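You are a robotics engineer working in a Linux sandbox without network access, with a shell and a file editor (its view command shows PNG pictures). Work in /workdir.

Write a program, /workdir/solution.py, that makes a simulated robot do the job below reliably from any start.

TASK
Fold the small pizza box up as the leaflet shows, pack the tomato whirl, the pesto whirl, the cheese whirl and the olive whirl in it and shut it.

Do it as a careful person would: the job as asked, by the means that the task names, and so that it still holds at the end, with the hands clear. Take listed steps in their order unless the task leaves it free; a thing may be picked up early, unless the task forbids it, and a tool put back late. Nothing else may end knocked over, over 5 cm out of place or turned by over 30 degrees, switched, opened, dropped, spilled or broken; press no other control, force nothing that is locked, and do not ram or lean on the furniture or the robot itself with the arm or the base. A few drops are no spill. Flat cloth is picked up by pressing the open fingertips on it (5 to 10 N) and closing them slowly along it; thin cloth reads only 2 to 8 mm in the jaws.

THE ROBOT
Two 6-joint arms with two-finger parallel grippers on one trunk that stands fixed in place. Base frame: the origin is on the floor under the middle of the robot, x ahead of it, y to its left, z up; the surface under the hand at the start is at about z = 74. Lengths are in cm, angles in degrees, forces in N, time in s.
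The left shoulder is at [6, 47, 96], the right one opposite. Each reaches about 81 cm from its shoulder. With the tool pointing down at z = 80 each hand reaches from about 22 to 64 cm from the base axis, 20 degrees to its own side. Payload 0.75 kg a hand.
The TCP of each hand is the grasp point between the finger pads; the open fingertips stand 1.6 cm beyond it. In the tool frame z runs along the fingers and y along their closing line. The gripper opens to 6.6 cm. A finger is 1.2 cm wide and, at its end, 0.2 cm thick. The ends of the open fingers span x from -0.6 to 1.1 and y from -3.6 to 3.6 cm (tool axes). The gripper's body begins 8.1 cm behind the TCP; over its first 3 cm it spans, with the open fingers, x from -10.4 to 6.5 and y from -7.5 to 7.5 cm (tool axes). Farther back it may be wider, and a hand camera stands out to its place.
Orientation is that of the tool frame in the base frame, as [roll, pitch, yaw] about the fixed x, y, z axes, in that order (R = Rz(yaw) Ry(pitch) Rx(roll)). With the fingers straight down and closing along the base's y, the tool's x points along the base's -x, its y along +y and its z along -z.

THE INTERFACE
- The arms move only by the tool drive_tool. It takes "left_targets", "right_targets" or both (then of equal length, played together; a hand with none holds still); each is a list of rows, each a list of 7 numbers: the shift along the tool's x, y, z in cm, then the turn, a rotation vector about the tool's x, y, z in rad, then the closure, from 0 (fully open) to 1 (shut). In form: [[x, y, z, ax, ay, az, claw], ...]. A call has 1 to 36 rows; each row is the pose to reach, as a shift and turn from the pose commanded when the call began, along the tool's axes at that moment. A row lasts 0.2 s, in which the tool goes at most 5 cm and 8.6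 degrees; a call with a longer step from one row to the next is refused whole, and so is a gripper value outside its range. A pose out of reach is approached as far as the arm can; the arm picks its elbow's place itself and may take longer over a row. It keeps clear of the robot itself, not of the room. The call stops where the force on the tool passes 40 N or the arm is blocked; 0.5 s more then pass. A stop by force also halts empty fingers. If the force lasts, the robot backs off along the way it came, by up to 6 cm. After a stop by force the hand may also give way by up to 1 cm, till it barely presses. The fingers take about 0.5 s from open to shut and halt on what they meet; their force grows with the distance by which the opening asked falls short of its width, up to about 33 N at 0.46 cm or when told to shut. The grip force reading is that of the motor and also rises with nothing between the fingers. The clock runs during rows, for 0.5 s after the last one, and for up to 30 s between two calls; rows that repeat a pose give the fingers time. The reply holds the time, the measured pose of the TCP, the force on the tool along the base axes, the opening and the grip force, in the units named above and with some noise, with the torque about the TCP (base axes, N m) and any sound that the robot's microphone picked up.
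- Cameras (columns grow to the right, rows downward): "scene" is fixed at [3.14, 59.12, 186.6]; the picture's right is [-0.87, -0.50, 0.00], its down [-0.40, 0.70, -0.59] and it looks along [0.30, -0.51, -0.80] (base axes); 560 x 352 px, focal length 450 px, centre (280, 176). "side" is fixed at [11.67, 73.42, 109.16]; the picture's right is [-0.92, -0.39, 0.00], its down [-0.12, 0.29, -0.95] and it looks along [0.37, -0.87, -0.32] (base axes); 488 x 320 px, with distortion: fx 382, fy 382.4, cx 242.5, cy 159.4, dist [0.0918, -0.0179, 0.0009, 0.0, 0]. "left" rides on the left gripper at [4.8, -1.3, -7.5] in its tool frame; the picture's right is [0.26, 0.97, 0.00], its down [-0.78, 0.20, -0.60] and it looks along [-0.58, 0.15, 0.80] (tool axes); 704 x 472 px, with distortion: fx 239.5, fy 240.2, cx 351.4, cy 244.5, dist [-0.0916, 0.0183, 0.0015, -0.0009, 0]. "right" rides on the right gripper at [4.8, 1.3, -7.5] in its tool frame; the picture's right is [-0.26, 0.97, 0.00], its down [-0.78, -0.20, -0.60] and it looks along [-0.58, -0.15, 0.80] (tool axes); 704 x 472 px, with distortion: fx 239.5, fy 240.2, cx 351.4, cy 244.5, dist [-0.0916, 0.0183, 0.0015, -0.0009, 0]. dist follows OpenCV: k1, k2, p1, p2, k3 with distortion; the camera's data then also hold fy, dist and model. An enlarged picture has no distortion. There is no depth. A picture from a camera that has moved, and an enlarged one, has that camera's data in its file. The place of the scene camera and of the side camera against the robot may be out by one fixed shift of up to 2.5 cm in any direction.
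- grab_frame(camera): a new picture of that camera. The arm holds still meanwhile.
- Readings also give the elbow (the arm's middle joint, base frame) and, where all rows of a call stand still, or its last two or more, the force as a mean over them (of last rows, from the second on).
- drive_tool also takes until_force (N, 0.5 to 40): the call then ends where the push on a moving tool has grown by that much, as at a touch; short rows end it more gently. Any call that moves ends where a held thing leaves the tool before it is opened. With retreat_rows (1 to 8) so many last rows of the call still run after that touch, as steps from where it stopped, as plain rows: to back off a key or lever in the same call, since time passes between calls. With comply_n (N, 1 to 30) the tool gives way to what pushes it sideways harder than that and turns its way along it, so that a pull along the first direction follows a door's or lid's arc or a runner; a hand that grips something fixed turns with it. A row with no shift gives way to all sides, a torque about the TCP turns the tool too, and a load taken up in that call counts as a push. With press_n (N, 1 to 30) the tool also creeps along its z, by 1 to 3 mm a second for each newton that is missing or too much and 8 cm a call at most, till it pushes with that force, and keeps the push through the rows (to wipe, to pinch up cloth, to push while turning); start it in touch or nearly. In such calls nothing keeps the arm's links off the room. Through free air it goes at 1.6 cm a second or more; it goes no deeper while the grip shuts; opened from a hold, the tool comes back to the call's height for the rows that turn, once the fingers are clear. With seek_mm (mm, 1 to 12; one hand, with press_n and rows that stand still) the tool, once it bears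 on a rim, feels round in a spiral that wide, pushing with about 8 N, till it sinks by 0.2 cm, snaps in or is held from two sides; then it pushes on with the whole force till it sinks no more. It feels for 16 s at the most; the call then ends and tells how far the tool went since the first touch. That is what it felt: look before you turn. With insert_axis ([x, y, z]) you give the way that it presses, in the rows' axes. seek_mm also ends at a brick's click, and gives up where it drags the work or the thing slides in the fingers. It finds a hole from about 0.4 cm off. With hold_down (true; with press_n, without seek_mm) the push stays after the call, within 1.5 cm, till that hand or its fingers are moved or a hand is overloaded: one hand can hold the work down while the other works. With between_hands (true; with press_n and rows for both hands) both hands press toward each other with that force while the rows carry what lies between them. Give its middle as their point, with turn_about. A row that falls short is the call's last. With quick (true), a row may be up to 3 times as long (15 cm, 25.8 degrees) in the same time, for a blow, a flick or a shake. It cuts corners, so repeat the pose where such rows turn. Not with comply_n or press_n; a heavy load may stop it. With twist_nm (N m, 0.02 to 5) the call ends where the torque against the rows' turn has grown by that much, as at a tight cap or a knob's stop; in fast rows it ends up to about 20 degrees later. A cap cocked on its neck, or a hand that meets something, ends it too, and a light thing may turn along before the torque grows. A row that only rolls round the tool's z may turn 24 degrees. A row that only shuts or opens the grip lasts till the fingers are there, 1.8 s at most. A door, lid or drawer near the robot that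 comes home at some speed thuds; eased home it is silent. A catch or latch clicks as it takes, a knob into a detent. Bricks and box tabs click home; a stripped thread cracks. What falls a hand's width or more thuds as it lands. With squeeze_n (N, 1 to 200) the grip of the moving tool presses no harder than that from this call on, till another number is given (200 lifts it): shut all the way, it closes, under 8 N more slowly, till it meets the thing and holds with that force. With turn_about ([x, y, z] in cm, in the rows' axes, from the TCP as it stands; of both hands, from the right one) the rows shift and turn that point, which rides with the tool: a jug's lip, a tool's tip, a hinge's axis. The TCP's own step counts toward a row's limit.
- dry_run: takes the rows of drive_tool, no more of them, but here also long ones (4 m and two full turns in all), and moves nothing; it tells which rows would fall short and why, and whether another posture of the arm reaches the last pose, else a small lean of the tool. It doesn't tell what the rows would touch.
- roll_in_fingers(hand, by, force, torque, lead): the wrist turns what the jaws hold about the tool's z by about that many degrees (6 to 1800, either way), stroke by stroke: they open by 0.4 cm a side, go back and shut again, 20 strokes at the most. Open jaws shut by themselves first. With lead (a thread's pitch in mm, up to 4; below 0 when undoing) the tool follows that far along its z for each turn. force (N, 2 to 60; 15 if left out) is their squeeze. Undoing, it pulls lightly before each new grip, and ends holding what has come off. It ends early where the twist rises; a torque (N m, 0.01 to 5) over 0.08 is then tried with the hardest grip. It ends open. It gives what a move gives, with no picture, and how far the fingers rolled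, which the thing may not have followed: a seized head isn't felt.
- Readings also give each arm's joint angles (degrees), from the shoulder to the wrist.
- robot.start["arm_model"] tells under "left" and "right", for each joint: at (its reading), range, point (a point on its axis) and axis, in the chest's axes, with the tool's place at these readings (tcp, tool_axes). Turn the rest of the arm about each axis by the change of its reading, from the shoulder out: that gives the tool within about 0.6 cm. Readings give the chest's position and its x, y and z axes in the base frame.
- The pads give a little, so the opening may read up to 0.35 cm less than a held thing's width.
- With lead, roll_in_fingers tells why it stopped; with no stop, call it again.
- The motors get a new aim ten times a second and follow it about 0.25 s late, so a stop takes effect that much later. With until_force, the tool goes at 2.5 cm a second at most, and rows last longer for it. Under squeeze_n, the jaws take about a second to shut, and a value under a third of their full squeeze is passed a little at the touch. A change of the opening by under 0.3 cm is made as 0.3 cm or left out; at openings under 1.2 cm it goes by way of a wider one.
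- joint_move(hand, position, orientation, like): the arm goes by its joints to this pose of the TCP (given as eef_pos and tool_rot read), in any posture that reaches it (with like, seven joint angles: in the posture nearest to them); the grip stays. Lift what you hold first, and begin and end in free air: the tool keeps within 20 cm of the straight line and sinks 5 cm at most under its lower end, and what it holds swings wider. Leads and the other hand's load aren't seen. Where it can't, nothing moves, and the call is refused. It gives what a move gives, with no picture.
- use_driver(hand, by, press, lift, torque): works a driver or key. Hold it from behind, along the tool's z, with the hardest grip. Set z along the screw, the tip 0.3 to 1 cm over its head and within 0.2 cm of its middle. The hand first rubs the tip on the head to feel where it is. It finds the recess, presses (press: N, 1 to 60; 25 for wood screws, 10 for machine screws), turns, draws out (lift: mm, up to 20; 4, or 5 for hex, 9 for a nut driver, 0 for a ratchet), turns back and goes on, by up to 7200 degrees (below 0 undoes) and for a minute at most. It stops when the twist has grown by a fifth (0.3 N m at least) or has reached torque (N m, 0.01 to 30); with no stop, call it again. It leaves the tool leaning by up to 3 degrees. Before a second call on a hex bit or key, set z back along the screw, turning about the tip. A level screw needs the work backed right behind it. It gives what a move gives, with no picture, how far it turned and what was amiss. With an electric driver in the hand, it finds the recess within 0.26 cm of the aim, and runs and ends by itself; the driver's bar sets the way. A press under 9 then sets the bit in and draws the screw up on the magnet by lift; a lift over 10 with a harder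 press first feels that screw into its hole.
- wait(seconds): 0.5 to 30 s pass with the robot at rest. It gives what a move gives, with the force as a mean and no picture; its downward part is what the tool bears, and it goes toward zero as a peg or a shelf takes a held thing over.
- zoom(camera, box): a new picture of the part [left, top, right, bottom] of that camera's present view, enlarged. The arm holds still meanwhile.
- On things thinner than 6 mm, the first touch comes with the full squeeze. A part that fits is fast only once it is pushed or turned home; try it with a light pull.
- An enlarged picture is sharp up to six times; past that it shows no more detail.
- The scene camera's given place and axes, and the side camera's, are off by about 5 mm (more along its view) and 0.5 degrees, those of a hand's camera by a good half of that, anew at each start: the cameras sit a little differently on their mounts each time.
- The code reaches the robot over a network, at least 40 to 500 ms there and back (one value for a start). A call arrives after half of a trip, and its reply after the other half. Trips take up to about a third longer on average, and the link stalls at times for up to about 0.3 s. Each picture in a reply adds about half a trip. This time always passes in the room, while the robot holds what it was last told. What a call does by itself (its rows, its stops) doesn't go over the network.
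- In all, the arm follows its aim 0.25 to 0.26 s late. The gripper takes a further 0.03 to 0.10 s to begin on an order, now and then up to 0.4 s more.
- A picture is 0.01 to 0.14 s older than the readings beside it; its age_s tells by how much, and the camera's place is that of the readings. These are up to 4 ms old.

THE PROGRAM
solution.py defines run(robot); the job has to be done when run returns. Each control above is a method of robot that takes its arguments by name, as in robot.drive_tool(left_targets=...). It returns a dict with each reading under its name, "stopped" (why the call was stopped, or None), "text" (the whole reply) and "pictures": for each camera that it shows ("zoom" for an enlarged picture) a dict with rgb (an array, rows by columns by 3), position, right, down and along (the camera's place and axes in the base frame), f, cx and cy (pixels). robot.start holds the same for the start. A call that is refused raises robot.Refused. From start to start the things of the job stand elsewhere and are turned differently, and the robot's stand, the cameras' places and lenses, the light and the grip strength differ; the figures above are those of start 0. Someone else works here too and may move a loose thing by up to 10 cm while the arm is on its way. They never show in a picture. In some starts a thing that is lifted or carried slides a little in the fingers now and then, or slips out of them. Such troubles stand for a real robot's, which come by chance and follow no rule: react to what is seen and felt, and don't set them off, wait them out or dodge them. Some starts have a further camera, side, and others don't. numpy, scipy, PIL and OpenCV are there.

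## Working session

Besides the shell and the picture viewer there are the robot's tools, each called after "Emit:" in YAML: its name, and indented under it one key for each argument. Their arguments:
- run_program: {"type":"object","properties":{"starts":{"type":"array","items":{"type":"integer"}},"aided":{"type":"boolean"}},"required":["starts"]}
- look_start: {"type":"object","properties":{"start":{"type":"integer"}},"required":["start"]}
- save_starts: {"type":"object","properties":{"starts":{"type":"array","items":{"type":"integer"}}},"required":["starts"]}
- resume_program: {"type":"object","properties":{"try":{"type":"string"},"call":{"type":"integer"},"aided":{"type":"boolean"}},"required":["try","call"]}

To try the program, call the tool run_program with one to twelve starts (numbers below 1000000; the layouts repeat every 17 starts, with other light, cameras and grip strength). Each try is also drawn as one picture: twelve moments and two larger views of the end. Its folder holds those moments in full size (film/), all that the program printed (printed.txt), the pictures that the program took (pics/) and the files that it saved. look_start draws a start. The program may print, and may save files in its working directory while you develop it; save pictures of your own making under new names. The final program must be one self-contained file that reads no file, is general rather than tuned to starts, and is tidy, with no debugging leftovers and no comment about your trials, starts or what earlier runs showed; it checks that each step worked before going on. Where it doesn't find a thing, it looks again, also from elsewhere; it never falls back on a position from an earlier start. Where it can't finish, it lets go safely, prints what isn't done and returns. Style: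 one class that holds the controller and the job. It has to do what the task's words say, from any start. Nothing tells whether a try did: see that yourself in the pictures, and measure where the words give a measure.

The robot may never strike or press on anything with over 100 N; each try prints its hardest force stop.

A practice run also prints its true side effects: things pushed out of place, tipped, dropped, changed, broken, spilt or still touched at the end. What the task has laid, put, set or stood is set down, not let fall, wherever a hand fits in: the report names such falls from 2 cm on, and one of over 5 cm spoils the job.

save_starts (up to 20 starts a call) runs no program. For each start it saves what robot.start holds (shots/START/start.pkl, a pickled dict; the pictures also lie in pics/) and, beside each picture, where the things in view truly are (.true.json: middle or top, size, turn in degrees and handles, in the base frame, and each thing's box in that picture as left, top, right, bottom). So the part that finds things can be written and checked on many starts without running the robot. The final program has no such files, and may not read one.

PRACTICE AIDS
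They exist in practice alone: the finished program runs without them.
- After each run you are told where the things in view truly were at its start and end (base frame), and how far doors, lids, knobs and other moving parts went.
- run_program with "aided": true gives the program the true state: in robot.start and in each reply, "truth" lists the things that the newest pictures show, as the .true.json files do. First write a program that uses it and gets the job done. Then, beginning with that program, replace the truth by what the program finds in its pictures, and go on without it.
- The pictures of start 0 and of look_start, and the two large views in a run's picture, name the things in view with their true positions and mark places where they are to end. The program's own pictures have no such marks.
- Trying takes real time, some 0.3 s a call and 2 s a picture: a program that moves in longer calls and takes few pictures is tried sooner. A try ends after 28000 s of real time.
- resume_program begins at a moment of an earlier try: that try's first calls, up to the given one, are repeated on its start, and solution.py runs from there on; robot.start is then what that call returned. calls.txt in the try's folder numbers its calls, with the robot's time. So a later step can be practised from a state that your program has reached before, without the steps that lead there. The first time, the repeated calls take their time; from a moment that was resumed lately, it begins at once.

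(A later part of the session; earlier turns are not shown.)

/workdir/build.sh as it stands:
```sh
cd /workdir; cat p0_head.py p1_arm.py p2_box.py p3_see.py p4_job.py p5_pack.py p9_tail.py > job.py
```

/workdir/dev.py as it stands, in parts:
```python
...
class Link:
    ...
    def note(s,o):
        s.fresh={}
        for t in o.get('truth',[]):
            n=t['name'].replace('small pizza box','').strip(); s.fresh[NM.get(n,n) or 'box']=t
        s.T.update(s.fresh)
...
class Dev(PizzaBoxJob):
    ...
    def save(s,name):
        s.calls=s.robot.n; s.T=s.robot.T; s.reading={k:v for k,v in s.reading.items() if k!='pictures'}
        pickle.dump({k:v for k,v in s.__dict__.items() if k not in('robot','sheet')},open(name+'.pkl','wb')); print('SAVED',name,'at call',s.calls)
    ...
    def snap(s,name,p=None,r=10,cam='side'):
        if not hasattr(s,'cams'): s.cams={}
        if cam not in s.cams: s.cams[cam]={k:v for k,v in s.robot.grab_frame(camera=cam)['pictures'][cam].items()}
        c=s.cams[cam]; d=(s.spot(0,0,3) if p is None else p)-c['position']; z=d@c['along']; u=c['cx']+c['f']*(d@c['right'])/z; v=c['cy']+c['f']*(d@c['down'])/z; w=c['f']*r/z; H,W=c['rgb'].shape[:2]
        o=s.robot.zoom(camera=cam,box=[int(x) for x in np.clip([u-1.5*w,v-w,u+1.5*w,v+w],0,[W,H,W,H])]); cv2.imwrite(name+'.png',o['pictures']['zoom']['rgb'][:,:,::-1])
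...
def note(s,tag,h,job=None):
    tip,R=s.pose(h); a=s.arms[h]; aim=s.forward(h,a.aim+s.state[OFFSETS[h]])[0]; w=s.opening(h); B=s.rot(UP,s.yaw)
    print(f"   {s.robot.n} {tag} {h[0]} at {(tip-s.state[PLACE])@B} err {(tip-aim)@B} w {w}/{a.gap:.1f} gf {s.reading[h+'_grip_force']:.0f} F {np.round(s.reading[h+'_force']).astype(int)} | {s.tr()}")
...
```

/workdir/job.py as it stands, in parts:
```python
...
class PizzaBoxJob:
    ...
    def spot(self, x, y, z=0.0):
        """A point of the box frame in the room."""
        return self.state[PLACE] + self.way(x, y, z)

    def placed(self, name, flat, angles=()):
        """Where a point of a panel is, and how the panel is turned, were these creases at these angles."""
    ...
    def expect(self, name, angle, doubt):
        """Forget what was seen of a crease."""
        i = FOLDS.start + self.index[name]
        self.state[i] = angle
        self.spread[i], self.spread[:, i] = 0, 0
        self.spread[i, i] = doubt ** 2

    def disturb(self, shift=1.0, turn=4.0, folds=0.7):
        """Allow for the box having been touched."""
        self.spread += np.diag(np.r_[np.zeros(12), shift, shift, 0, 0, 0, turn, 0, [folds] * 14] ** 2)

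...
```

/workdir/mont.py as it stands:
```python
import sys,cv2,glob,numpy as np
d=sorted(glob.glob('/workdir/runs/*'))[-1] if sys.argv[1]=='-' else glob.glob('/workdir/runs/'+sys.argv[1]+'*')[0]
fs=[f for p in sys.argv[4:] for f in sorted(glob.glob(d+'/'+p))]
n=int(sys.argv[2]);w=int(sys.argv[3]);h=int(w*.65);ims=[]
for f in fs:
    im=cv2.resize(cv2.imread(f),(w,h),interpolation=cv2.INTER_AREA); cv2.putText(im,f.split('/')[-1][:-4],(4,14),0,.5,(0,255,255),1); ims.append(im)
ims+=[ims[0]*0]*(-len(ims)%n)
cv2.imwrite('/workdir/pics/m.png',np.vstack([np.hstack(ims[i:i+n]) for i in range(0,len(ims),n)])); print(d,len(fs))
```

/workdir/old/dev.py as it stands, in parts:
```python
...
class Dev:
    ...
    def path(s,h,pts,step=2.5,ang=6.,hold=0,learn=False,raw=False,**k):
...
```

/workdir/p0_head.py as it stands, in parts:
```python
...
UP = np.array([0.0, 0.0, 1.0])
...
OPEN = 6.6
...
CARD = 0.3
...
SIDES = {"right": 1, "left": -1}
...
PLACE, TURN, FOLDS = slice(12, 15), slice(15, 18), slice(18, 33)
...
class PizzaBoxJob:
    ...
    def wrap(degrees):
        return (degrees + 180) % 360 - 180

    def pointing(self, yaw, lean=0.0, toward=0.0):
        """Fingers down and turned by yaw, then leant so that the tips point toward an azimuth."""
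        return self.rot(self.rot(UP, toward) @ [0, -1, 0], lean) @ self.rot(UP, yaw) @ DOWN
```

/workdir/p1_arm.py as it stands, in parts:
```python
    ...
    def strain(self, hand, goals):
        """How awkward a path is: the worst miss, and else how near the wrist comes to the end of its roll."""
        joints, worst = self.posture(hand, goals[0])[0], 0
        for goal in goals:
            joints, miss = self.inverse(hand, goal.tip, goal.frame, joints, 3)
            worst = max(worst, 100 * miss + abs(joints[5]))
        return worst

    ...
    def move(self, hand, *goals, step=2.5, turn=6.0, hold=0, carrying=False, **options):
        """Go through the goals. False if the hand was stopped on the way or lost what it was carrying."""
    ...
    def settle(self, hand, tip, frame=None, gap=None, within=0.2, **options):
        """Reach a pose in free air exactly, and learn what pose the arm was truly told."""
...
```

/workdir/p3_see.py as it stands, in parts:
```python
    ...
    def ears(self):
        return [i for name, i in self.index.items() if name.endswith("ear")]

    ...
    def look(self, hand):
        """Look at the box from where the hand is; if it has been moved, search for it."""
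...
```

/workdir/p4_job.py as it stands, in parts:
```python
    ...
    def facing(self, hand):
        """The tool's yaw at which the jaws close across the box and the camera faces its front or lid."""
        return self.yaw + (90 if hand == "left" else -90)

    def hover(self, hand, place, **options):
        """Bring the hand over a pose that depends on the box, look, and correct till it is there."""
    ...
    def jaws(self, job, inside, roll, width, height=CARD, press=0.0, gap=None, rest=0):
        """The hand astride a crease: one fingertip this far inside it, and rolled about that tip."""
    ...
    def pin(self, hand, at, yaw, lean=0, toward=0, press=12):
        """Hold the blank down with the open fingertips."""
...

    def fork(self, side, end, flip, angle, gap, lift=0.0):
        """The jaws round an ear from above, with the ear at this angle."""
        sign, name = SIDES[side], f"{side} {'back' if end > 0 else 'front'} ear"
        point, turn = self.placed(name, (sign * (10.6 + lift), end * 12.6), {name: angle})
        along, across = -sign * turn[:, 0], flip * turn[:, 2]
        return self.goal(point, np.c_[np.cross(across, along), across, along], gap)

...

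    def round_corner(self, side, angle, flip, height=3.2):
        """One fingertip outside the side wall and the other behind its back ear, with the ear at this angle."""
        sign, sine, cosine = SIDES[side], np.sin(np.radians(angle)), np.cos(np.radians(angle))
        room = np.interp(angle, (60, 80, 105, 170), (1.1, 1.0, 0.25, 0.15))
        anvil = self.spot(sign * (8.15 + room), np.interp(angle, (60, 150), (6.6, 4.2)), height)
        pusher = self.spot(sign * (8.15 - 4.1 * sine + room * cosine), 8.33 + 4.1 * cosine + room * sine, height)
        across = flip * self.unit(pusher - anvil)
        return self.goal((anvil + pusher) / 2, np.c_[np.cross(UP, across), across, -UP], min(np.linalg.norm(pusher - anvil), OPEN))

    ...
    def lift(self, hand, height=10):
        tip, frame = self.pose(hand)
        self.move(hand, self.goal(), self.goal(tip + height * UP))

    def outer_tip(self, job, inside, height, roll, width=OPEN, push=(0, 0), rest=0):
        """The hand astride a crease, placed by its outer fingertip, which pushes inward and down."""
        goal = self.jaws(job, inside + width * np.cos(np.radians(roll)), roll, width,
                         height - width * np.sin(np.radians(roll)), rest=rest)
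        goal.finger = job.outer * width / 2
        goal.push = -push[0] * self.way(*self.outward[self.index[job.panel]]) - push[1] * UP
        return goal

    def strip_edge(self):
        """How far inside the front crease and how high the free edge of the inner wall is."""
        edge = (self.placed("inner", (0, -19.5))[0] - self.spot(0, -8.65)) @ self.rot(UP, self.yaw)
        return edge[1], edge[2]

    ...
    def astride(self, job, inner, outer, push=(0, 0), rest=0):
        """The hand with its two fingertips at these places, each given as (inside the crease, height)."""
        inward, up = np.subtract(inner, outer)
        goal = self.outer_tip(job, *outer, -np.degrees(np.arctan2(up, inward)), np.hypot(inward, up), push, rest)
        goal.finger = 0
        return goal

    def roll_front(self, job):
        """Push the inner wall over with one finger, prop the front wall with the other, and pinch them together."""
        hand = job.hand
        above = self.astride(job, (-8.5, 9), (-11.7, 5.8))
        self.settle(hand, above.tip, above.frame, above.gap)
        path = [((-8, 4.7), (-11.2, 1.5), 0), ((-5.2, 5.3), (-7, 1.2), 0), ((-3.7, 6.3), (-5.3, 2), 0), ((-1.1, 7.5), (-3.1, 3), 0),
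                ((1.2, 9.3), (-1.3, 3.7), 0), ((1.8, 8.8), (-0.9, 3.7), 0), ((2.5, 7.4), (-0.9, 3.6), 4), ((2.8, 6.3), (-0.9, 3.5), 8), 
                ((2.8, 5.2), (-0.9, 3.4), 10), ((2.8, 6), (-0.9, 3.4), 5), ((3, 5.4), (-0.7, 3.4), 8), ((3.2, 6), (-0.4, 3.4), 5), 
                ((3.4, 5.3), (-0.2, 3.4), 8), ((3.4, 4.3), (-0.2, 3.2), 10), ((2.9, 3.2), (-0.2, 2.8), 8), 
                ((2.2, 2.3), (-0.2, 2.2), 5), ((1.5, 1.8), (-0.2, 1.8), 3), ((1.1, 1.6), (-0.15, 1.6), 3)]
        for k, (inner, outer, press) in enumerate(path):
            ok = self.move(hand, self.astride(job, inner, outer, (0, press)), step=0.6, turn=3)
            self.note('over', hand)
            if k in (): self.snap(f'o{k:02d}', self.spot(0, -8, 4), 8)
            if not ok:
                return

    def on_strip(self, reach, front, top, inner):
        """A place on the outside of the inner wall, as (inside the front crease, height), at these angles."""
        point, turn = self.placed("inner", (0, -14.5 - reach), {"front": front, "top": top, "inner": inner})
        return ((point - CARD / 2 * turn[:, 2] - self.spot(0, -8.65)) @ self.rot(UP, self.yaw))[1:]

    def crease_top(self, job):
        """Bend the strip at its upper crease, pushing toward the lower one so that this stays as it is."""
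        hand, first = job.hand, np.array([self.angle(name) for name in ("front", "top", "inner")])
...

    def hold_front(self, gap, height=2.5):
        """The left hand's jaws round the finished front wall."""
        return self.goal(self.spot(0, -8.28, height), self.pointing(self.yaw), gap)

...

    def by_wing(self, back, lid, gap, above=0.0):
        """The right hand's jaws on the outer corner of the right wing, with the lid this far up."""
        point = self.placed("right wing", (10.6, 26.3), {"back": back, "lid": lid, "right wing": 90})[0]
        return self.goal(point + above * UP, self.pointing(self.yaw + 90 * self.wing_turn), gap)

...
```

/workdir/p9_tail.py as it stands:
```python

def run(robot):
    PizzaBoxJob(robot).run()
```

```bash
cd /workdir
python3 - <<'EOF'
import re
s=open('p4_job.py').read()
a=s.index('    def fork(self'); b=s.index('    def round_corner')
s=s[:a]+'''    def fork(self, side, end, flip, angle, gap, lift=0.0, wall=86):
        """The jaws round an ear from above, with the ear and its side wall at these angles."""
        sign, name = SIDES[side], f"{side} {'back' if end > 0 else 'front'} ear"
        point = self.placed(name, (sign * 10.6, end * 12.6), {name: angle, f"{side} side": wall})[0]
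        across = flip * self.placed(name, (0, 0), {name: angle, f"{side} side": 90})[1][:, 2]
        return self.goal(point + lift * UP, np.c_[np.cross(UP, across), across, -UP], gap)

    def fold_ear(self, hand, side, end, target=146):
        name = f"{side} {'back' if end > 0 else 'front'} ear"
        flip = min((1, -1), key=lambda flip: self.strain(hand, [self.fork(side, end, flip, angle, 0) for angle in (0, 50, 100, 150)]))
        self.hover(hand, lambda: self.fork(side, end, flip, self.angle(name), OPEN, 8))
        first, wall = self.angle(name), self.angle(f"{side} side")
        goal = self.fork(side, end, flip, first, 4, 4.5, wall)
        self.settle(hand, goal.tip, goal.frame, goal.gap)
        self.move(hand, self.fork(side, end, flip, first, 4, 0, wall), self.fork(side, end, flip, first, 0.6), step=1, hold=3)
        self.note('fork', hand)
        goals = [self.fork(side, end, flip, angle, 0.6) for angle in np.linspace(first, target, 18)]
        for k in range(0, 18, 6):
            self.move(hand, *goals[k:k + 6], hold=1)
            self.note('ear', hand)
        rest = 0.6 * (target - 12)
        self.move(hand, *[self.fork(side, end, flip, angle, 0.6) for angle in np.linspace(target, rest, 8)],
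                  self.fork(side, end, flip, rest, 2.5), self.goal(rest=2), self.fork(side, end, flip, rest, 2.5, 8))
        self.expect(name, rest, 20)
        self.disturb(0.3, 1, 3)

'''+s[b:]
a=s.index('    def hold_front'); b=s.index('    def by_wing')
s=s[:a]+'''    def stand_front(self, job):
        """Push the front wall upright once, so that it stays half raised."""
        def behind_wall(angle, clear=0.0):
            sine, cosine = np.sin(np.radians(angle)), np.cos(np.radians(angle))
            return self.outer_tip(job, -4 * cosine - CARD / 2 * sine - clear, 4 * sine, -25)

        first = self.angle("front")
        above = self.outer_tip(job, self.strip_edge()[0] - 2, self.strip_edge()[1] + 1, -25)
        self.settle(job.hand, above.tip, above.frame, OPEN)
        self.move(job.hand, behind_wall(first, 2.5), step=1.5)
        for angle in np.linspace(first, 92, 5):
            self.move(job.hand, behind_wall(angle), step=0.6)
            self.note('stand', job.hand)
        self.move(job.hand, behind_wall(60), behind_wall(45, 1), self.outer_tip(job, -7, 12, -25), step=1.5)
        self.note('free', job.hand)
        self.expect("front", 50, 10)
        self.disturb(0.3, 1, 3)

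    def on_back_ears(self, height, gap, press=0.0, rest=0):
        """The right hand leant far over, with the flanks of its fingers across both back ears."""
        frame = self.pointing(self.yaw - 90, 60, self.yaw - 90)
        along = 8.33 + 4.3 * np.cos(np.radians(self.angle("left back ear", "right back ear") / 2))
        return self.goal(self.spot(0, along, height) - frame @ [1.45, 0, -4], frame, gap, -press * UP, rest=rest)

    def hold_sides(self):
        """Keep both side walls upright, and the box in its place, by pressing the back ears down."""
        self.hover("right", lambda: self.on_back_ears(13, OPEN))
        goal = self.on_back_ears(7.2, OPEN)
        self.settle("right", goal.tip, goal.frame, OPEN)
        self.note('over', 'right')
        for height, gap, press in ((6, OPEN, 0), (5.5, 5.2, 2), (5, 4.2, 4), (4.9, 4, 10), (4.9, 4, 15)):
            self.move("right", self.on_back_ears(height, gap, press), step=0.4, hold=2)
            self.note('ears', 'right')

    def hold_wall(self, wall, gap, height=2.5):
        """The left hand's jaws round the finished front wall or the left side wall."""
        if wall == "front":
            return self.goal(self.spot(0, -8.28, height), self.pointing(self.yaw), gap)
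        out = 8.15 + 3.5 / np.tan(np.radians(self.angle("left side")))
        return self.goal(self.spot(-out, 0, height), self.pointing(self.facing("left")), gap)

    def shift(self, xy, yaw, wall="front"):
        """Slide the box to another place by one of its walls."""
        self.hover("left", lambda: self.hold_wall(wall, OPEN, 12))
        goal = self.hold_wall(wall, 3.5, 6.5)
        self.settle("left", goal.tip, goal.frame, goal.gap)
        self.move("left", self.hold_wall(wall, 3.5), self.hold_wall(wall, 0.6), hold=3)
        self.note('hold', 'left')
        start, turn, goals = self.state[PLACE].copy(), self.wrap(yaw - self.yaw), []
        for _ in range(6):
            self.state[PLACE] += np.r_[xy - start[:2], 0] / 6
            self.state[TURN.stop - 1] += turn / 6
            goals.append(self.hold_wall(wall, 0.6))
        self.move("left", *goals, step=1, turn=3, hold=2)
        self.note('moved', 'left')
        self.move("left", self.hold_wall(wall, 3.5), self.goal(rest=2), self.hold_wall(wall, OPEN, 12))
        self.disturb(0.5, 3)

'''+s[b:]
open('p4_job.py','w').write(s)
EOF
sh build.sh
cat > solution.py <<'EOF'
import sys
sys.path.insert(0,'/workdir')
from dev import *
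@guard
def run(robot):
    d=Dev(robot,'042_start7/raised.pkl')
    job=SimpleNamespace(hand='left',panel='front',at=(0,-8.65),outer=1)
    for n,a in (('front',26),('top',30),('inner',13)): d.expect(n,a,3)
    d.stand_front(job)
    d.save('stood')
    d.lift('right')
    d.settle('right',np.array([36,-14,90.]))
    d.shift((38,18),180,'side')
    d.pin('right',(0,26),180,15,-90)
    for side in SIDES: d.fold_ear('left',side,1,156)
    d.lift('right')
    d.hover('left',lambda:d.outer_tip(job,-7,12,-25))
    d.save('bears')
    d.hold_sides()
    d.snap('a',d.spot(0,5,4),14)
    d.look('left')
    d.save('held')
EOF
```

```text
(no output)
```

Emit:
resume_program:
  try: "042_start7"
  call: 234
  aided: true

```text
start 7: the program ran to its end; ended at 607 s after 64 calls; force stops 0; side effects: wj box right back ear is still touched; wj box left back ear is still touched; picture: runs/064_start7/film.png
truly, at the start (base frame, cm): small pizza box middle [41.1, 7.8, 74.1], turned -177.0 degrees; tomato whirl middle [35.7, -35.6, 75.5], turned -81.0 degrees; small pizza box inside top [41.1, 7.7, 74.3], turned -177.0 degrees; pesto whirl middle [37.1, -44.1, 75.5], turned -11.0 degrees; cheese whirl middle [44.2, -34.2, 75.5], turned 59.0 degrees; olive whirl middle [45.6, -42.7, 75.5], turned 129.0 degrees; small pizza box right back ear middle [31.0, -3.9, 74.1], turned to 0.0 degrees (shut 90.0, open 0.0); small pizza box right side middle [30.4, 7.3, 74.1], turned to -0.0 degrees (shut 90.0, open 0.0); small pizza box back wall middle [41.7, -3.4, 74.1], turned to -0.0 degrees (shut 90.0, open 0.0); small pizza box right lid wing middle [32.6, -14.9, 74.1], turned to 0.0 degrees (shut 90.0, open 0.0); small pizza box lid middle [42.2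, -14.1, 74.1], turned to 0.0 degrees (shut 90.0, open 0.0); small pizza box right front ear middle [29.8, 18.5, 74.1], turned to -0.0 degrees (shut 90.0, open 0.0); small pizza box left back ear middle [52.4, -2.8, 74.1], turned to 0.0 degrees (shut 90.0, open 0.0); small pizza box front wall middle [40.5, 19.0, 74.1], turned to -0.0 degrees (shut 90.0, open 0.0); small pizza box left side middle [51.8, 8.4, 74.1], turned to -0.0 degrees (shut 90.0, open 0.0); small baking tray middle [40.7, -39.2, 74.5], turned -81.0 degrees
truly, at the end (base frame, cm): small pizza box middle [38.9, 16.8, 74.2], turned -174.0 degrees; tomato whirl middle [35.7, -35.6, 75.5], turned -81.0 degrees; small pizza box inside top [38.9, 16.6, 74.4], turned -174.0 degrees; pesto whirl middle [37.1, -44.1, 75.5], turned -11.0 degrees; cheese whirl middle [44.2, -34.2, 75.5], turned 59.0 degrees; olive whirl middle [45.6, -42.7, 75.5], turned 129.0 degrees; small pizza box right back ear middle [34.3, 7.1, 76.8], turned to 74.1 degrees (shut 90.0, open 0.0); small pizza box left back ear middle [45.5, 8.3, 77.0], turned to 76.4 degrees (shut 90.0, open 0.0); small pizza box back wall middle [40.0, 5.6, 74.1], turned to 0.8 degrees (shut 90.0, open 0.0); small pizza box inner wall middle [37.6, 29.9, 80.8], turned to 12.5 degrees (shut 90.0, open 0.0); small pizza box right side middle [30.7, 15.9, 76.8], turned to 87.4 degrees (shut 90.0, open 0.0); small pizza box wall top middle [37.7, 29.4, 78.0], turned to 27.7 degrees (shut 90.0, open 0.0); small pizza box left side middle [47.4, 17.6, 76.8], turned to 82.7 degrees (shut 90.0, open 0.0); small pizza box front wall middle [37.9, 27.3, 76.0], turned to 39.6 degrees (shut 90.0, open 0.0); small pizza box left front ear middle [43.6, 26.2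, 77.3], turned to 77.7 degrees (shut 90.0, open 0.0); small pizza box right front ear middle [32.7, 24.8, 77.0], turned to 83.2 degrees (shut 90.0, open 0.0)
truly, parts that move: small pizza box right back ear turns from 90 (shut) to 0 (open) degrees: 0 at the start, -12.8 to 149.5 on the way, 74.1 at the end; small pizza box right side turns from 90 (shut) to 0 (open) degrees: -0 at the start, -0 to 140.9 on the way, 87.4 at the end; small pizza box back wall turns from 90 (shut) to 0 (open) degrees: -0 at the start, -0.7 to 1.8 on the way, 0.8 at the end; small pizza box right lid wing turns from 90 (shut) to 0 (open) degrees: 0 at the start, 0 to 0.3 on the way, 0.3 at the end; small pizza box lid turns from 90 (shut) to 0 (open) degrees: 0 at the start, -0.1 to 2.3 on the way, 0 at the end; small pizza box right front ear turns from 90 (shut) to 0 (open) degrees: -0 at the start, -12.8 to 146.7 on the way, 83.2 at the end; small pizza box left back ear turns from 90 (shut) to 0 (open) degrees: 0 at the start, -9.2 to 151 on the way, 76.4 at the end; small pizza box front wall turns from 90 (shut) to 0 (open) degrees: -0 at the start, -0 to 90.3 on the way, 39.6 at the end
```

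```bash
cd /workdir && ./lg
```

```text
/workdir/runs/064_start7/
   238 stand l at [ 0.08 -9.57  2.92] err [ 0.08 -0.25 -0.22] w 6.6/6.6 gf 1 F [-10   8   5] | 38.7,15.5,186  rs=72 rfe=77 fr=33 ls=72 to=30 lfe=78 in=13
   239 stand l at [ 0.12 -8.85  3.84] err [ 0.12 -0.14 -0.26] w 6.6/6.6 gf 0 F [ -2   2 -11] | 38.7,15.5,186  rs=72 rfe=77 fr=46 ls=72 to=30 lfe=78 in=13
   240 stand l at [ 0.15 -8.08  4.55] err [ 0.15 -0.23 -0.27] w 6.6/6.6 gf 0 F [ -2   3 -10] | 38.7,15.5,186  rs=72 rfe=77 fr=58 ls=72 to=30 lfe=78 in=13
   241 stand l at [ 0.18 -7.18  4.99] err [ 0.18 -0.37 -0.28] w 6.6/6.6 gf 0 F [-3  4 -9] | 38.7,15.5,186  rs=72 rfe=83 fr=71 ls=72 to=30 lfe=83 in=13
   242 stand l at [ 0.1  -5.95  5.25] err [ 0.1  -0.28 -0.14] w 6.6/6.6 gf 0 F [-12  10   5] | 38.7,15.5,186  rs=72 rfe=97 fr=90 ls=72 to=28 lfe=97 in=13
   243 free l at [  0.11 -12.67  13.48] err [ 0.11 -0.01  0.09] w 6.59/6.6 gf 0 F [ -3  -1 -10] | 38.7,15.5,186  rs=72 rfe=77 fr=43 ls=72 to=28 lfe=78 in=13
SAVED stood at call 243
 248 look l ok 39/98 s1 box 39.1,15.2,186 err(0.4,-0.3,-0) fr=50/43~10
   !! 250 ['stopped in row 4 (left hand): the held thing left the tool; the commanded pose is now the measured one']
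   251 hold l at [-9.33 -0.08  2.55] err [ 0.   -0.08  0.05] w 0.64/0.6 gf 0 F [ 2 -1  4] | 39.3,15.5,185  rs=72 rfe=77 fr=43 ls=77 to=28 lfe=78 in=13
   252 moved l at [-9.39 -0.04  2.34] err [-0.06 -0.04 -0.16] w 0.64/0.6 gf 0 F [ 16 -12  -6] | 38.8,16.5,186  rs=72 rfe=77 fr=41 ls=82 to=28 lfe=78 in=13
 257 look r ok 45/108 s15 box 39.0,16.9,186 err(0.2,0.4,-0) fr=50~10 ls=72/79
 259 look r ok 37/85 s1 box 39.0,16.9,186 err(0.2,0.4,-0) fr=49/41~9 ls=72/79
   263 pin r at [-0.05 25.99  1.19] err [-0.06 -0.01  0.89] w 6.47/6.6 gf 0 F [-3 -3 27] | 38.9,16.6,186  ls=79 lfe=78 in=13
 265 look l ok 43/102 s9 box 38.9,16.7,186 err(0.0,0.1,-0) fr=49~9 ls=72/79
   269 fork l at [ 7.94 12.75  2.63] err [-0.25  0.15  0.01] w 0.58/0.6 gf 1 F [-4  6  4] | 38.9,16.6,186  rbe=8 rs=82 rfe=78 ls=79
   270 ear l at [ 5.11 11.49  2.72] err [-0.09  0.26 -0.1 ] w 0.57/0.6 gf 1 F [ 11 -17  -4] | 38.9,16.6,186  rbe=47 rs=82 rfe=78 ls=79
   271 ear l at [3.94 7.8  2.87] err [-0.21  0.33 -0.03] w 0.56/0.6 gf 1 F [ 12 -14  -5] | 38.9,16.7,186  rbe=97 rs=82 rfe=77 ls=79
   272 ear l at [6.29 4.47 2.69] err [-0.29  0.04 -0.04] w 0.63/0.6 gf 2 F [ 11 -11   0] | 38.9,16.7,186 2 rbe=150 rs=79 ba=2 rfe=77 fr=40 ls=79
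 275 look l ok 69/148 s6 box 38.9,16.6,186 err(0.0,-0.1,0) fr=40 rbe=78/78
   278 fork l at [-8.43 12.69  2.38] err [-0.08  0.1  -0.22] w 0.56/0.6 gf 0 F [ 25 -24  -6] | 38.9,16.7,186  rbe=78 rs=78 ls=81 lfe=78
   279 ear l at [-5.52 11.42  2.94] err [-0.24  0.1   0.13] w 0.56/0.6 gf 0 F [ 21 -20  -5] | 38.9,16.7,186  rbe=78 rs=78 lbe=43 ls=82 lfe=78
   280 ear l at [-4.26  7.77  3.06] err [-0.12  0.24  0.17] w 0.55/0.6 gf 0 F [ 16 -17  -4] | 38.9,16.7,186  rbe=78 rs=78 lbe=96 ls=81 lfe=78
   281 ear l at [-6.63  4.63  3.04] err [-0.04  0.2   0.33] w 0.6/0.6 gf 1 F [-16  12   0] | 38.9,16.7,186 2 rbe=78 rs=78 li=2 lbe=151 ls=79 lfe=78
 286 look l ok 81/165 s2 box 38.9,16.8,186 err(-0.0,0.1,-0) to=32/28 lbe=79
SAVED bears at call 286
 288 look r ok 59/137 s6 box 39.1,17.1,186 err(0.2,0.4,-0) 
   291 over r at [0.04 4.99 6.52] err [0. 0. 0.] w 6.6/6.6 gf 0 F [-3 -2  3] | 38.9,16.7,186  rbe=78 rs=78 rfe=77 lbe=80 fr=40 ls=77 to=28 lfe=78 in=12
   292 ears r at [-0.07  4.88  5.45] err [-0.08 -0.02  0.19] w 6.6/6.6 gf 0 F [ -8 -11   6] | 38.9,16.7,186  rbe=78 rs=78 rfe=77 lbe=80 fr=40 ls=77 to=28 lfe=78 in=12
   293 ears r at [-0.06  4.92  4.64] err [-0.06  0.02 -0.11] w 5.17/5.2 gf 0 F [ -9 -13   9] | 38.9,16.7,186  rbe=79 rs=79 rfe=77 lbe=80 fr=40 ls=77 to=28 lfe=78 in=12
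   294 ears r at [-0.15  4.93  4.32] err [-0.15  0.03  0.06] w 4.09/4.2 gf 0 F [ -7 -10  11] | 38.9,16.8,186  rbe=78 rs=83 rfe=78 lbe=80 fr=40 ls=79 to=28 lfe=78 in=12
   295 ears r at [-0.19  5.09  4.16] err [-0.19  0.19  0.  ] w 3.86/4.0 gf 0 F [ 6  4 17] | 38.9,16.8,186  rbe=77 rs=85 rfe=80 lbe=78 fr=40 ls=81 to=28 lfe=78 in=12
   296 ears r at [-0.21  5.28  3.96] err [-0.21  0.38 -0.2 ] w 3.57/4.0 gf 0 F [-2 -5 24] | 38.9,16.8,186 1 rbe=74 rs=87 rfe=83 lbe=77 fr=40 ls=83 to=28 lfe=78 in=12
 298 look l ok 41/136 s1 box 39.2,17.0,186 err(0.3,0.2,-0) rs=78/87 rfe=77/83 rbe=79/74 ls=76/83 lbe=81/76
SAVED held at call 298
```

```bash
cd /workdir && python3 mont.py - 2 640 'a.png' 'v298.jpg'
```

```text
/workdir/runs/064_start7 2
```

View /workdir/pics/m.png

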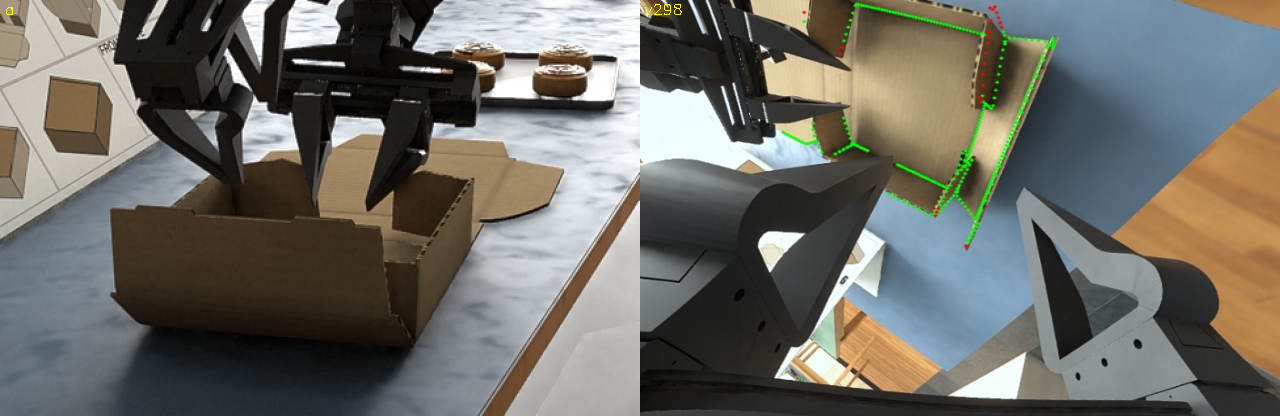

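```bash
cd /workdir && python3 - <<'EOF'
s=open('p4_job.py').read()
s=s.replace("frame @ [1.45, 0, -4], frame, gap, -press * UP, rest=rest)","frame @ [1.7, 0, -5.3], frame, gap, -press * UP, rest=rest)")
s=s.replace("((6, OPEN, 0), (5.5, 5.2, 2), (5, 4.2, 4), (4.9, 4, 10), (4.9, 4, 15))","((5.7, OPEN, 0), (5.3, 5.8, 3), (5, 5.2, 6), (4.9, 5.2, 10), (4.9, 5.2, 15))")
a=s.index('    def roll_front'); b=s.index('    def on_strip')
s=s[:a]+'''    def roll_front(self, job):
        """Push the inner wall over with one finger, prop the front wall with the other, and pinch them together."""
        hand = job.hand
        above = self.astride(job, (-5.5, 10), (-8.3, 5.5))
        self.settle(hand, above.tip, above.frame, above.gap)
        path = [((-4.6, 7.2), (-6.3, 2), 0), ((-2.3, 8.2), (-3.4, 2.8), 0), ((0, 9.2), (-1.4, 3.5), 0), ((1.6, 8.8), (-0.6, 3.6), 0),
                ((2.7, 7.4), (-0.3, 3.6), 2), ((3.2, 6.2), (-0.2, 3.6), 3), ((3.4, 5.2), (-0.2, 3.5), 4), ((3.3, 4.2), (-0.2, 3.3), 4),
                ((3.1, 3.3), (-0.2, 3), 4), ((2.9, 2.6), (-0.2, 2.6), 3), ((2.9, 1), (-0.9, 1.7), 3)]
        for k, (inner, outer, press) in enumerate(path):
            ok = self.move(hand, self.astride(job, inner, outer, (0, press)), step=0.6, turn=3)
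            self.note('over', hand)
            if not ok:
                return
        for inside, roll in zip(np.linspace(2.6, 0.7, 8), np.linspace(11, -1, 8)):
            height = 1 + 0.1 * (2.6 - inside)
            width = (inside + 0.15) * np.cos(np.radians(roll)) + (5.25 - height) * np.sin(np.radians(max(roll, 0)))
            self.move(hand, self.jaws(job, inside, roll, width, height, gap=width - 0.3), hold=2)
            self.note('in', hand)
        self.move(hand, self.goal(gap=0.3), hold=3)
        self.note('pinch', hand)
        self.move(hand, self.astride(job, (2, 1.5), (-1, 1.5), rest=2), self.astride(job, (2, 10), (-1, 10)))
        self.note('free', hand)

'''+s[b:]
open('p4_job.py','w').write(s)
EOF
sh build.sh
cat > solution.py <<'EOF'
import sys
sys.path.insert(0,'/workdir')
from dev import *
@guard
def run(robot):
    d=Dev(robot,'064_start7/bears.pkl')
    job=SimpleNamespace(hand='left',panel='front',at=(0,-8.65),outer=1)
    d.hold_sides()
    d.snap('a',d.spot(0,5,4),10)
    d.save('held')
    d.roll_front(job)
    d.save('front')
EOF
```

```text
(no output)
```

Emit:
resume_program:
  try: "064_start7"
  call: 286
  aided: true

```text
start 7: the program ran to its end; ended at 653 s after 36 calls; force stops 0; side effects: wj box inner is still touched; wj box right back ear is still touched; wj box left back ear is still touched; picture: runs/065_start7/film.png
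truly, at the start (base frame, cm): small pizza box middle [41.1, 7.8, 74.1], turned -177.0 degrees; tomato whirl middle [35.7, -35.6, 75.5], turned -81.0 degrees; small pizza box inside top [41.1, 7.7, 74.3], turned -177.0 degrees; pesto whirl middle [37.1, -44.1, 75.5], turned -11.0 degrees; cheese whirl middle [44.2, -34.2, 75.5], turned 59.0 degrees; olive whirl middle [45.6, -42.7, 75.5], turned 129.0 degrees; small pizza box right back ear middle [31.0, -3.9, 74.1], turned to 0.0 degrees (shut 90.0, open 0.0); small pizza box right side middle [30.4, 7.3, 74.1], turned to -0.0 degrees (shut 90.0, open 0.0); small pizza box back wall middle [41.7, -3.4, 74.1], turned to -0.0 degrees (shut 90.0, open 0.0); small pizza box right lid wing middle [32.6, -14.9, 74.1], turned to 0.0 degrees (shut 90.0, open 0.0); small pizza box lid middle [42.2, -14.1, 74.1], turned to 0.0 degrees (shut 90.0, open 0.0); small pizza box right front ear middle [29.8, 18.5, 74.1], turned to -0.0 degrees (shut 90.0, open 0.0); small pizza box left back ear middle [52.4, -2.8, 74.1], turned to 0.0 degrees (shut 90.0, open 0.0); small pizza box front wall middle [40.5, 19.0, 74.1], turned to -0.0 degrees (shut 90.0, open 0.0); small pizza box left side middle [51.8, 8.4, 74.1], turned to -0.0 degrees (shut 90.0, open 0.0); small baking tray middle [40.7, -39.2, 74.5], turned -81.0 degrees
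truly, at the end (base frame, cm): small pizza box middle [39.2, 15.8, 75.0], turned -174.0 degrees; tomato whirl middle [35.7, -35.6, 75.5], turned -81.0 degrees; small pizza box inside top [39.2, 15.6, 75.1], turned -174.0 degrees; pesto whirl middle [37.1, -44.1, 75.5], turned -11.0 degrees; cheese whirl middle [44.2, -34.2, 75.5], turned 59.0 degrees; olive whirl middle [45.6, -42.7, 75.5], turned 129.0 degrees; small pizza box inner wall middle [38.1, 26.4, 83.7], turned to 11.8 degrees (shut 90.0, open 0.0); small pizza box wall top middle [38.1, 26.3, 80.9], turned to 10.0 degrees (shut 90.0, open 0.0); small pizza box right back ear middle [34.7, 6.7, 76.9], turned to 90.6 degrees (shut 90.0, open 0.0); small pizza box front wall middle [38.2, 25.3, 78.2], turned to 62.6 degrees (shut 90.0, open 0.0); small pizza box left back ear middle [45.7, 8.1, 77.1], turned to 95.0 degrees (shut 90.0, open 0.0); small pizza box back wall middle [40.4, 4.6, 74.1], turned to 5.4 degrees (shut 90.0, open 0.0); small pizza box left front ear middle [43.9, 24.6, 78.7], turned to 84.2 degrees (shut 90.0, open 0.0); small pizza box right side middle [31.0, 14.7, 77.5], turned to 87.3 degrees (shut 90.0, open 0.0); small pizza box right front ear middle [33.1, 23.4, 78.4], turned to 86.7 degrees (shut 90.0, open 0.0); small pizza box left side middle [47.7, 16.4, 77.5], turned to 82.6 degrees (shut 90.0, open 0.0)
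truly, parts that move: small pizza box right back ear turns from 90 (shut) to 0 (open) degrees: 0 at the start, 0 to 149.5 on the way, 90.6 at the end; small pizza box right side turns from 90 (shut) to 0 (open) degrees: -0 at the start, -0 to 89.9 on the way, 87.3 at the end; small pizza box back wall turns from 90 (shut) to 0 (open) degrees: -0 at the start, -0.7 to 5.4 on the way, 5.4 at the end; small pizza box right lid wing turns from 90 (shut) to 0 (open) degrees: 0 at the start, 0 to 0.3 on the way, 0.3 at the end; small pizza box lid turns from 90 (shut) to 0 (open) degrees: 0 at the start, -0.1 to 2.3 on the way, 0 at the end; small pizza box right front ear turns from 90 (shut) to 0 (open) degrees: -0 at the start, -0 to 97.4 on the way, 86.7 at the end; small pizza box left back ear turns from 90 (shut) to 0 (open) degrees: 0 at the start, -1 to 151 on the way, 95 at the end; small pizza box front wall turns from 90 (shut) to 0 (open) degrees: -0 at the start, -0 to 90.3 on the way, 62.6 at the end
```

```bash
cd /workdir && ./lg
```

```text
/workdir/runs/065_start7/
 288 look r ok 59/135 s3 box 39.1,16.9,186 err(0.2,0.2,-0) 
   290 over r at [-0.12  3.76  6.01] err [0. 0. 0.] w 6.6/6.6 gf 0 F [ 7  8 -2] | 38.9,16.7,186  rbe=78 rs=78 rfe=77 lbe=80 fr=40 ls=77 to=28 lfe=78 in=12
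   291 ears r at [-0.06  3.74  4.59] err [-0.06  0.    0.07] w 6.6/6.6 gf 0 F [ -9 -14   7] | 38.9,16.7,186  rbe=78 rs=78 rfe=77 lbe=80 fr=40 ls=77 to=28 lfe=78 in=12
   292 ears r at [-0.04  3.57  4.44] err [-0.04 -0.17  0.31] w 5.73/5.8 gf 0 F [-11 -13  11] | 38.9,16.8,186  rbe=79 rs=82 rfe=77 lbe=81 fr=40 ls=78 to=28 lfe=78 in=12
   293 ears r at [-0.14  3.64  4.29] err [-0.14 -0.1   0.47] w 5.1/5.2 gf 0 F [-5 -7 15] | 38.9,16.8,186  rbe=79 rs=85 rfe=80 lbe=80 fr=39 ls=81 to=28 lfe=78 in=12
   294 ears r at [-0.08  3.72  4.14] err [-0.08 -0.02  0.42] w 4.98/5.2 gf 0 F [ 6  4 17] | 38.9,16.8,186  rbe=77 rs=87 rfe=82 lbe=80 fr=39 ls=82 to=28 lfe=78 in=12
   295 ears r at [-0.08  3.81  3.97] err [-0.08  0.07  0.25] w 4.87/5.2 gf 0 F [ 1  0 26] | 38.9,16.8,186  rbe=75 rs=89 rfe=85 lbe=79 fr=39 ls=83 to=28 lfe=78 in=12
SAVED held at call 296
   300 over l at [ -0.18 -14.25   4.8 ] err [-0.18 -0.15  0.2 ] w 5.35/5.5 gf 1 F [-9  0 10] | 38.9,16.8,186  rbe=74 rs=90 rfe=83 lbe=78 fr=21 ls=84 to=51 lfe=78 in=21
   301 over l at [ -0.02 -11.64   5.47] err [-0.02 -0.14 -0.03] w 5.6/5.5 gf 0 F [-8  2  8] | 38.9,16.8,186  rbe=74 rs=89 rfe=85 lbe=78 fr=39 ls=84 to=30 lfe=79 in=12
   302 over l at [-0.06 -9.63  6.65] err [-0.06 -0.28  0.3 ] w 5.85/5.9 gf 5 F [ 3  8 -4] | 38.9,16.8,186  rbe=73 rs=90 rfe=88 lbe=78 fr=68 ls=84 to=8 lfe=86 in=6
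   303 over l at [-0.26 -8.24  6.79] err [-0.26 -0.09  0.59] w 5.97/5.6 gf 5 F [5 4 0] | 39.0,16.8,186  rbe=73 rs=90 rfe=89 lbe=78 fr=81 ls=84 to=4 lfe=88 in=6
   !! 304 ['stopped in row 7 (left hand): the held thing left the tool; the commanded pose is now the measured one']
   305 over l at [-0.66 -7.43  6.76] err [-0.66  0.02  1.26] w 4.88/4.8 gf 1 F [-5  5  6] | 39.0,16.7,186  rbe=73 rs=90 rfe=89 lbe=79 fr=88 ls=83 to=2 lfe=89 in=7
   306 over l at [ 0.12 -7.26  4.76] err [ 0.12 -0.11 -0.14] w 4.39/4.3 gf 1 F [-2  4 -8] | 39.0,16.4,186  rbe=78 rs=89 rfe=89 lbe=82 fr=79 ls=83 to=3 lfe=88 in=10
   307 over l at [ 0.31 -7.24  4.  ] err [ 0.31 -0.19 -0.35] w 4.12/4.0 gf 0 F [-2  4 -6] | 39.0,16.2,187  rbe=81 rs=89 rfe=88 lbe=84 fr=72 ls=83 to=3 lfe=86 in=10
   308 over l at [ 0.41 -7.28  3.35] err [ 0.41 -0.18 -0.41] w 3.57/3.6 gf 1 F [-10   7   2] | 39.0,16.0,187  rbe=84 rs=89 rfe=88 lbe=86 fr=70 ls=83 to=3 lfe=86 in=10
   309 over l at [ 0.25 -7.39  2.86] err [ 0.25 -0.19 -0.29] w 3.29/3.3 gf 0 F [-11   8   3] | 39.0,15.9,187  rbe=84 rs=89 rfe=88 lbe=87 fr=72 ls=83 to=6 lfe=86 in=10
   310 over l at [ 0.17 -7.41  2.38] err [ 0.17 -0.11 -0.22] w 3.03/3.1 gf 0 F [-10   9   2] | 39.1,15.9,187  rbe=85 rs=89 rfe=88 lbe=87 fr=75 ls=83 to=6 lfe=87 in=10
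   311 over l at [ 0.12 -7.68  1.45] err [ 0.12 -0.03  0.1 ] w 3.73/3.9 gf 2 F [-12  12   8] | 39.1,15.9,187  rbe=85 rs=88 rfe=88 lbe=87 fr=75 ls=83 to=11 lfe=87 in=11
   312 in l at [ 0.01 -7.73  1.55] err [0.01 0.05 0.21] w 3.25/3.2 gf 0 F [-2  2 -1] | 39.2,15.8,187  rbe=86 rs=88 rfe=88 lbe=88 fr=77 ls=83 to=10 lfe=87 in=10
   313 in l at [-0.08 -7.78  1.57] err [-0.08  0.09  0.29] w 2.92/2.8 gf 2 F [11 -8 -3] | 39.2,15.8,186  rbe=86 rs=88 rfe=88 lbe=89 fr=76 ls=83 to=9 lfe=87 in=10
   314 in l at [-0.11 -7.84  1.64] err [-0.11  0.11  0.41] w 2.51/2.4 gf 2 F [ 5 -4 -2] | 39.2,15.7,186  rbe=86 rs=88 rfe=88 lbe=89 fr=76 ls=83 to=8 lfe=87 in=9
   315 in l at [-0.13 -7.84  1.69] err [-0.13  0.2   0.49] w 2.2/2.1 gf 2 F [ 9 -6  0] | 39.2,15.7,186  rbe=87 rs=88 rfe=88 lbe=90 fr=75 ls=83 to=7 lfe=87 in=9
   316 in l at [-0.16 -7.99  1.66] err [-0.16  0.12  0.48] w 1.81/1.7 gf 2 F [ 8 -4 -1] | 39.2,15.7,186  rbe=87 rs=88 rfe=88 lbe=90 fr=75 ls=83 to=6 lfe=87 in=9
   317 in l at [-0.23 -8.04  1.73] err [-0.23  0.15  0.56] w 1.45/1.3 gf 3 F [ 8 -4  2] | 39.2,15.6,186  rbe=88 rs=88 rfe=88 lbe=90 fr=74 ls=82 to=5 lfe=87 in=8
   318 in l at [-0.24 -8.11  1.75] err [-0.24  0.15  0.57] w 1.03/0.9 gf 3 F [ 9 -5  2] | 39.2,15.6,186  rbe=88 rs=88 rfe=88 lbe=91 fr=75 ls=82 to=3 lfe=87 in=8
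   !! 319 ['stopped in row 3 (left hand): the held thing left the tool; the commanded pose is now the measured one']
   320 in l at [-0.18 -7.91  1.79] err [-0.18  0.47  0.6 ] w 0.51/0.5 gf 8 F [ 11 -11   0] | 39.2,15.6,186  rbe=87 rs=88 rfe=88 lbe=90 fr=79 ls=83 lfe=88 in=4
   321 pinch l at [-0.28 -7.91  1.86] err [-0.28  0.46  0.67] w 0.47/0.3 gf 10 F [ 7 -6  1] | 39.2,15.7,186  rbe=86 rs=88 rfe=89 lbe=89 fr=79 ls=82 lfe=88 in=4
   322 free l at [ 0.1  -8.28  9.93] err [ 0.1  -0.13 -0.07] w 2.98/3.0 gf 0 F [-1  2 -9] | 39.2,15.8,186 5 rbe=91 rs=87 ba=5 rfe=87 lbe=95 fr=63 ls=83 to=10 lfe=84 in=12
SAVED front at call 322
```

```bash
cd /workdir && python3 - <<'EOF'
s=open('p4_job.py').read()
s=s.replace("((5.7, OPEN, 0), (5.3, 5.8, 3), (5, 5.2, 6), (4.9, 5.2, 10), (4.9, 5.2, 15))","((5.8, OPEN, 2), (5.7, OPEN, 10), (5.4, 5.6, 13), (5.1, 4.7, 15), (4.9, 4.0, 15))")
a=s.index('    def roll_front'); b=s.index('        for inside, roll in zip(np.linspace(2.6, 0.7, 8)')
s=s[:a]+'''    def rolling(self, job, reach, front, top, inner, clear=0.0, press=0.0):
        """One fingertip on the outside of the inner wall and the other behind the front wall, at these angles."""
        upper = self.on_strip(reach, front, top, inner) - [clear, 0]
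        height = min(3.6 * np.sin(np.radians(front)), upper[1])
        inside = min(-height / np.tan(np.radians(front)) - 0.2, upper[0] - 0.47 * (upper[1] - height))
        return self.astride(job, upper, (inside, height), (0, press))

    def roll_front(self, job):
        """Push the inner wall over with one finger, prop the front wall with the other, and pinch them together."""
        hand, (front, top, inner) = job.hand, (self.angle(name) for name in ("front", "top", "inner"))
        start = self.rolling(job, 2.5, front, top, inner, 2)
        self.settle(hand, start.tip + 3 * UP, start.frame, start.gap)
        path = [start] + [self.rolling(job, reach, max(wall, front), max(ridge, top), max(skirt, inner), 0, press)
                          for reach, wall, ridge, skirt, press in ((2.5, 0, 0, 0, 0), (2.5, 55, 45, 0, 0), (2.5, 75, 55, 0, 0), (2.5, 88, 60, 0, 1),
                                                                   (2.6, 90, 78, 0, 3), (2.7, 90, 92, 18, 4), (3, 90, 92, 35, 4), (3.4, 90, 92, 52, 3))]
        for goal in path + [self.astride(job, (2.9, 1), (-0.9, 1.7), (0, 3))]:
            ok = self.move(hand, goal, step=0.6, turn=3)
            self.note('over', hand)
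            if not ok:
                return
'''+s[b:]
open('p4_job.py','w').write(s)
EOF
sh build.sh
sed -i "s/    d.hold_sides()/    d.expect('front',40,3); d.hold_sides()/; /d.snap/d" solution.py
```

```text
(no output)
```

Emit:
resume_program:
  try: "064_start7"
  call: 286
  aided: true

```text
start 7: the program ran to its end; ended at 650 s after 33 calls; force stops 0; side effects: wj box right back ear is still touched; wj box left back ear is still touched; picture: runs/066_start7/film.png
truly, at the start (base frame, cm): small pizza box middle [41.1, 7.8, 74.1], turned -177.0 degrees; tomato whirl middle [35.7, -35.6, 75.5], turned -81.0 degrees; small pizza box inside top [41.1, 7.7, 74.3], turned -177.0 degrees; pesto whirl middle [37.1, -44.1, 75.5], turned -11.0 degrees; cheese whirl middle [44.2, -34.2, 75.5], turned 59.0 degrees; olive whirl middle [45.6, -42.7, 75.5], turned 129.0 degrees; small pizza box right back ear middle [31.0, -3.9, 74.1], turned to 0.0 degrees (shut 90.0, open 0.0); small pizza box right side middle [30.4, 7.3, 74.1], turned to -0.0 degrees (shut 90.0, open 0.0); small pizza box back wall middle [41.7, -3.4, 74.1], turned to -0.0 degrees (shut 90.0, open 0.0); small pizza box right lid wing middle [32.6, -14.9, 74.1], turned to 0.0 degrees (shut 90.0, open 0.0); small pizza box lid middle [42.2, -14.1, 74.1], turned to 0.0 degrees (shut 90.0, open 0.0); small pizza box right front ear middle [29.8, 18.5, 74.1], turned to -0.0 degrees (shut 90.0, open 0.0); small pizza box left back ear middle [52.4, -2.8, 74.1], turned to 0.0 degrees (shut 90.0, open 0.0); small pizza box front wall middle [40.5, 19.0, 74.1], turned to -0.0 degrees (shut 90.0, open 0.0); small pizza box left side middle [51.8, 8.4, 74.1], turned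 to -0.0 degrees (shut 90.0, open 0.0); small baking tray middle [40.7, -39.2, 74.5], turned -81.0 degrees
truly, at the end (base frame, cm): small pizza box middle [38.9, 18.2, 74.1], turned -174.0 degrees; tomato whirl middle [35.7, -35.6, 75.5], turned -81.0 degrees; small pizza box inside top [38.9, 18.0, 74.3], turned -174.0 degrees; pesto whirl middle [37.1, -44.1, 75.5], turned -11.0 degrees; cheese whirl middle [44.2, -34.2, 75.5], turned 59.0 degrees; olive whirl middle [45.6, -42.7, 75.5], turned 129.0 degrees; small pizza box inner wall middle [37.9, 27.5, 79.6], turned to 62.9 degrees (shut 90.0, open 0.0); small pizza box right back ear middle [34.2, 7.6, 76.7], turned to 54.6 degrees (shut 90.0, open 0.0); small pizza box back wall middle [40.1, 7.0, 74.1], turned to 0.0 degrees (shut 90.0, open 0.0); small pizza box left back ear middle [45.6, 9.4, 76.9], turned to 68.2 degrees (shut 90.0, open 0.0); small pizza box wall top middle [37.7, 29.9, 78.5], turned to 46.6 degrees (shut 90.0, open 0.0); small pizza box front wall middle [37.8, 28.4, 76.2], turned to 51.1 degrees (shut 90.0, open 0.0); small pizza box right side middle [30.8, 17.3, 76.7], turned to 89.8 degrees (shut 90.0, open 0.0); small pizza box left front ear middle [43.5, 27.3, 76.9], turned to 83.4 degrees (shut 90.0, open 0.0); small pizza box right front ear middle [32.8, 26.0, 76.7], turned to 87.2 degrees (shut 90.0, open 0.0); small pizza box left side middle [47.2, 19.0, 76.7], turned to 85.1 degrees (shut 90.0, open 0.0)
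truly, parts that move: small pizza box right back ear turns from 90 (shut) to 0 (open) degrees: 0 at the start, 0 to 78.6 on the way, 54.6 at the end; small pizza box right side turns from 90 (shut) to 0 (open) degrees: -0 at the start, -0 to 92 on the way, 89.8 at the end; small pizza box back wall turns from 90 (shut) to 0 (open) degrees: -0 at the start, -0 to 1.1 on the way, 0 at the end; small pizza box right lid wing turns from 90 (shut) to 0 (open) degrees: 0 at the start, 0 to 0.3 on the way, 0.3 at the end; small pizza box lid turns from 90 (shut) to 0 (open) degrees: 0 at the start, 0 to 0 on the way, 0 at the end; small pizza box right front ear turns from 90 (shut) to 0 (open) degrees: -0 at the start, -0 to 89.9 on the way, 87.2 at the end; small pizza box left back ear turns from 90 (shut) to 0 (open) degrees: 0 at the start, 0 to 80 on the way, 68.2 at the end; small pizza box front wall turns from 90 (shut) to 0 (open) degrees: -0 at the start, -0 to 90.4 on the way, 51.1 at the end
```

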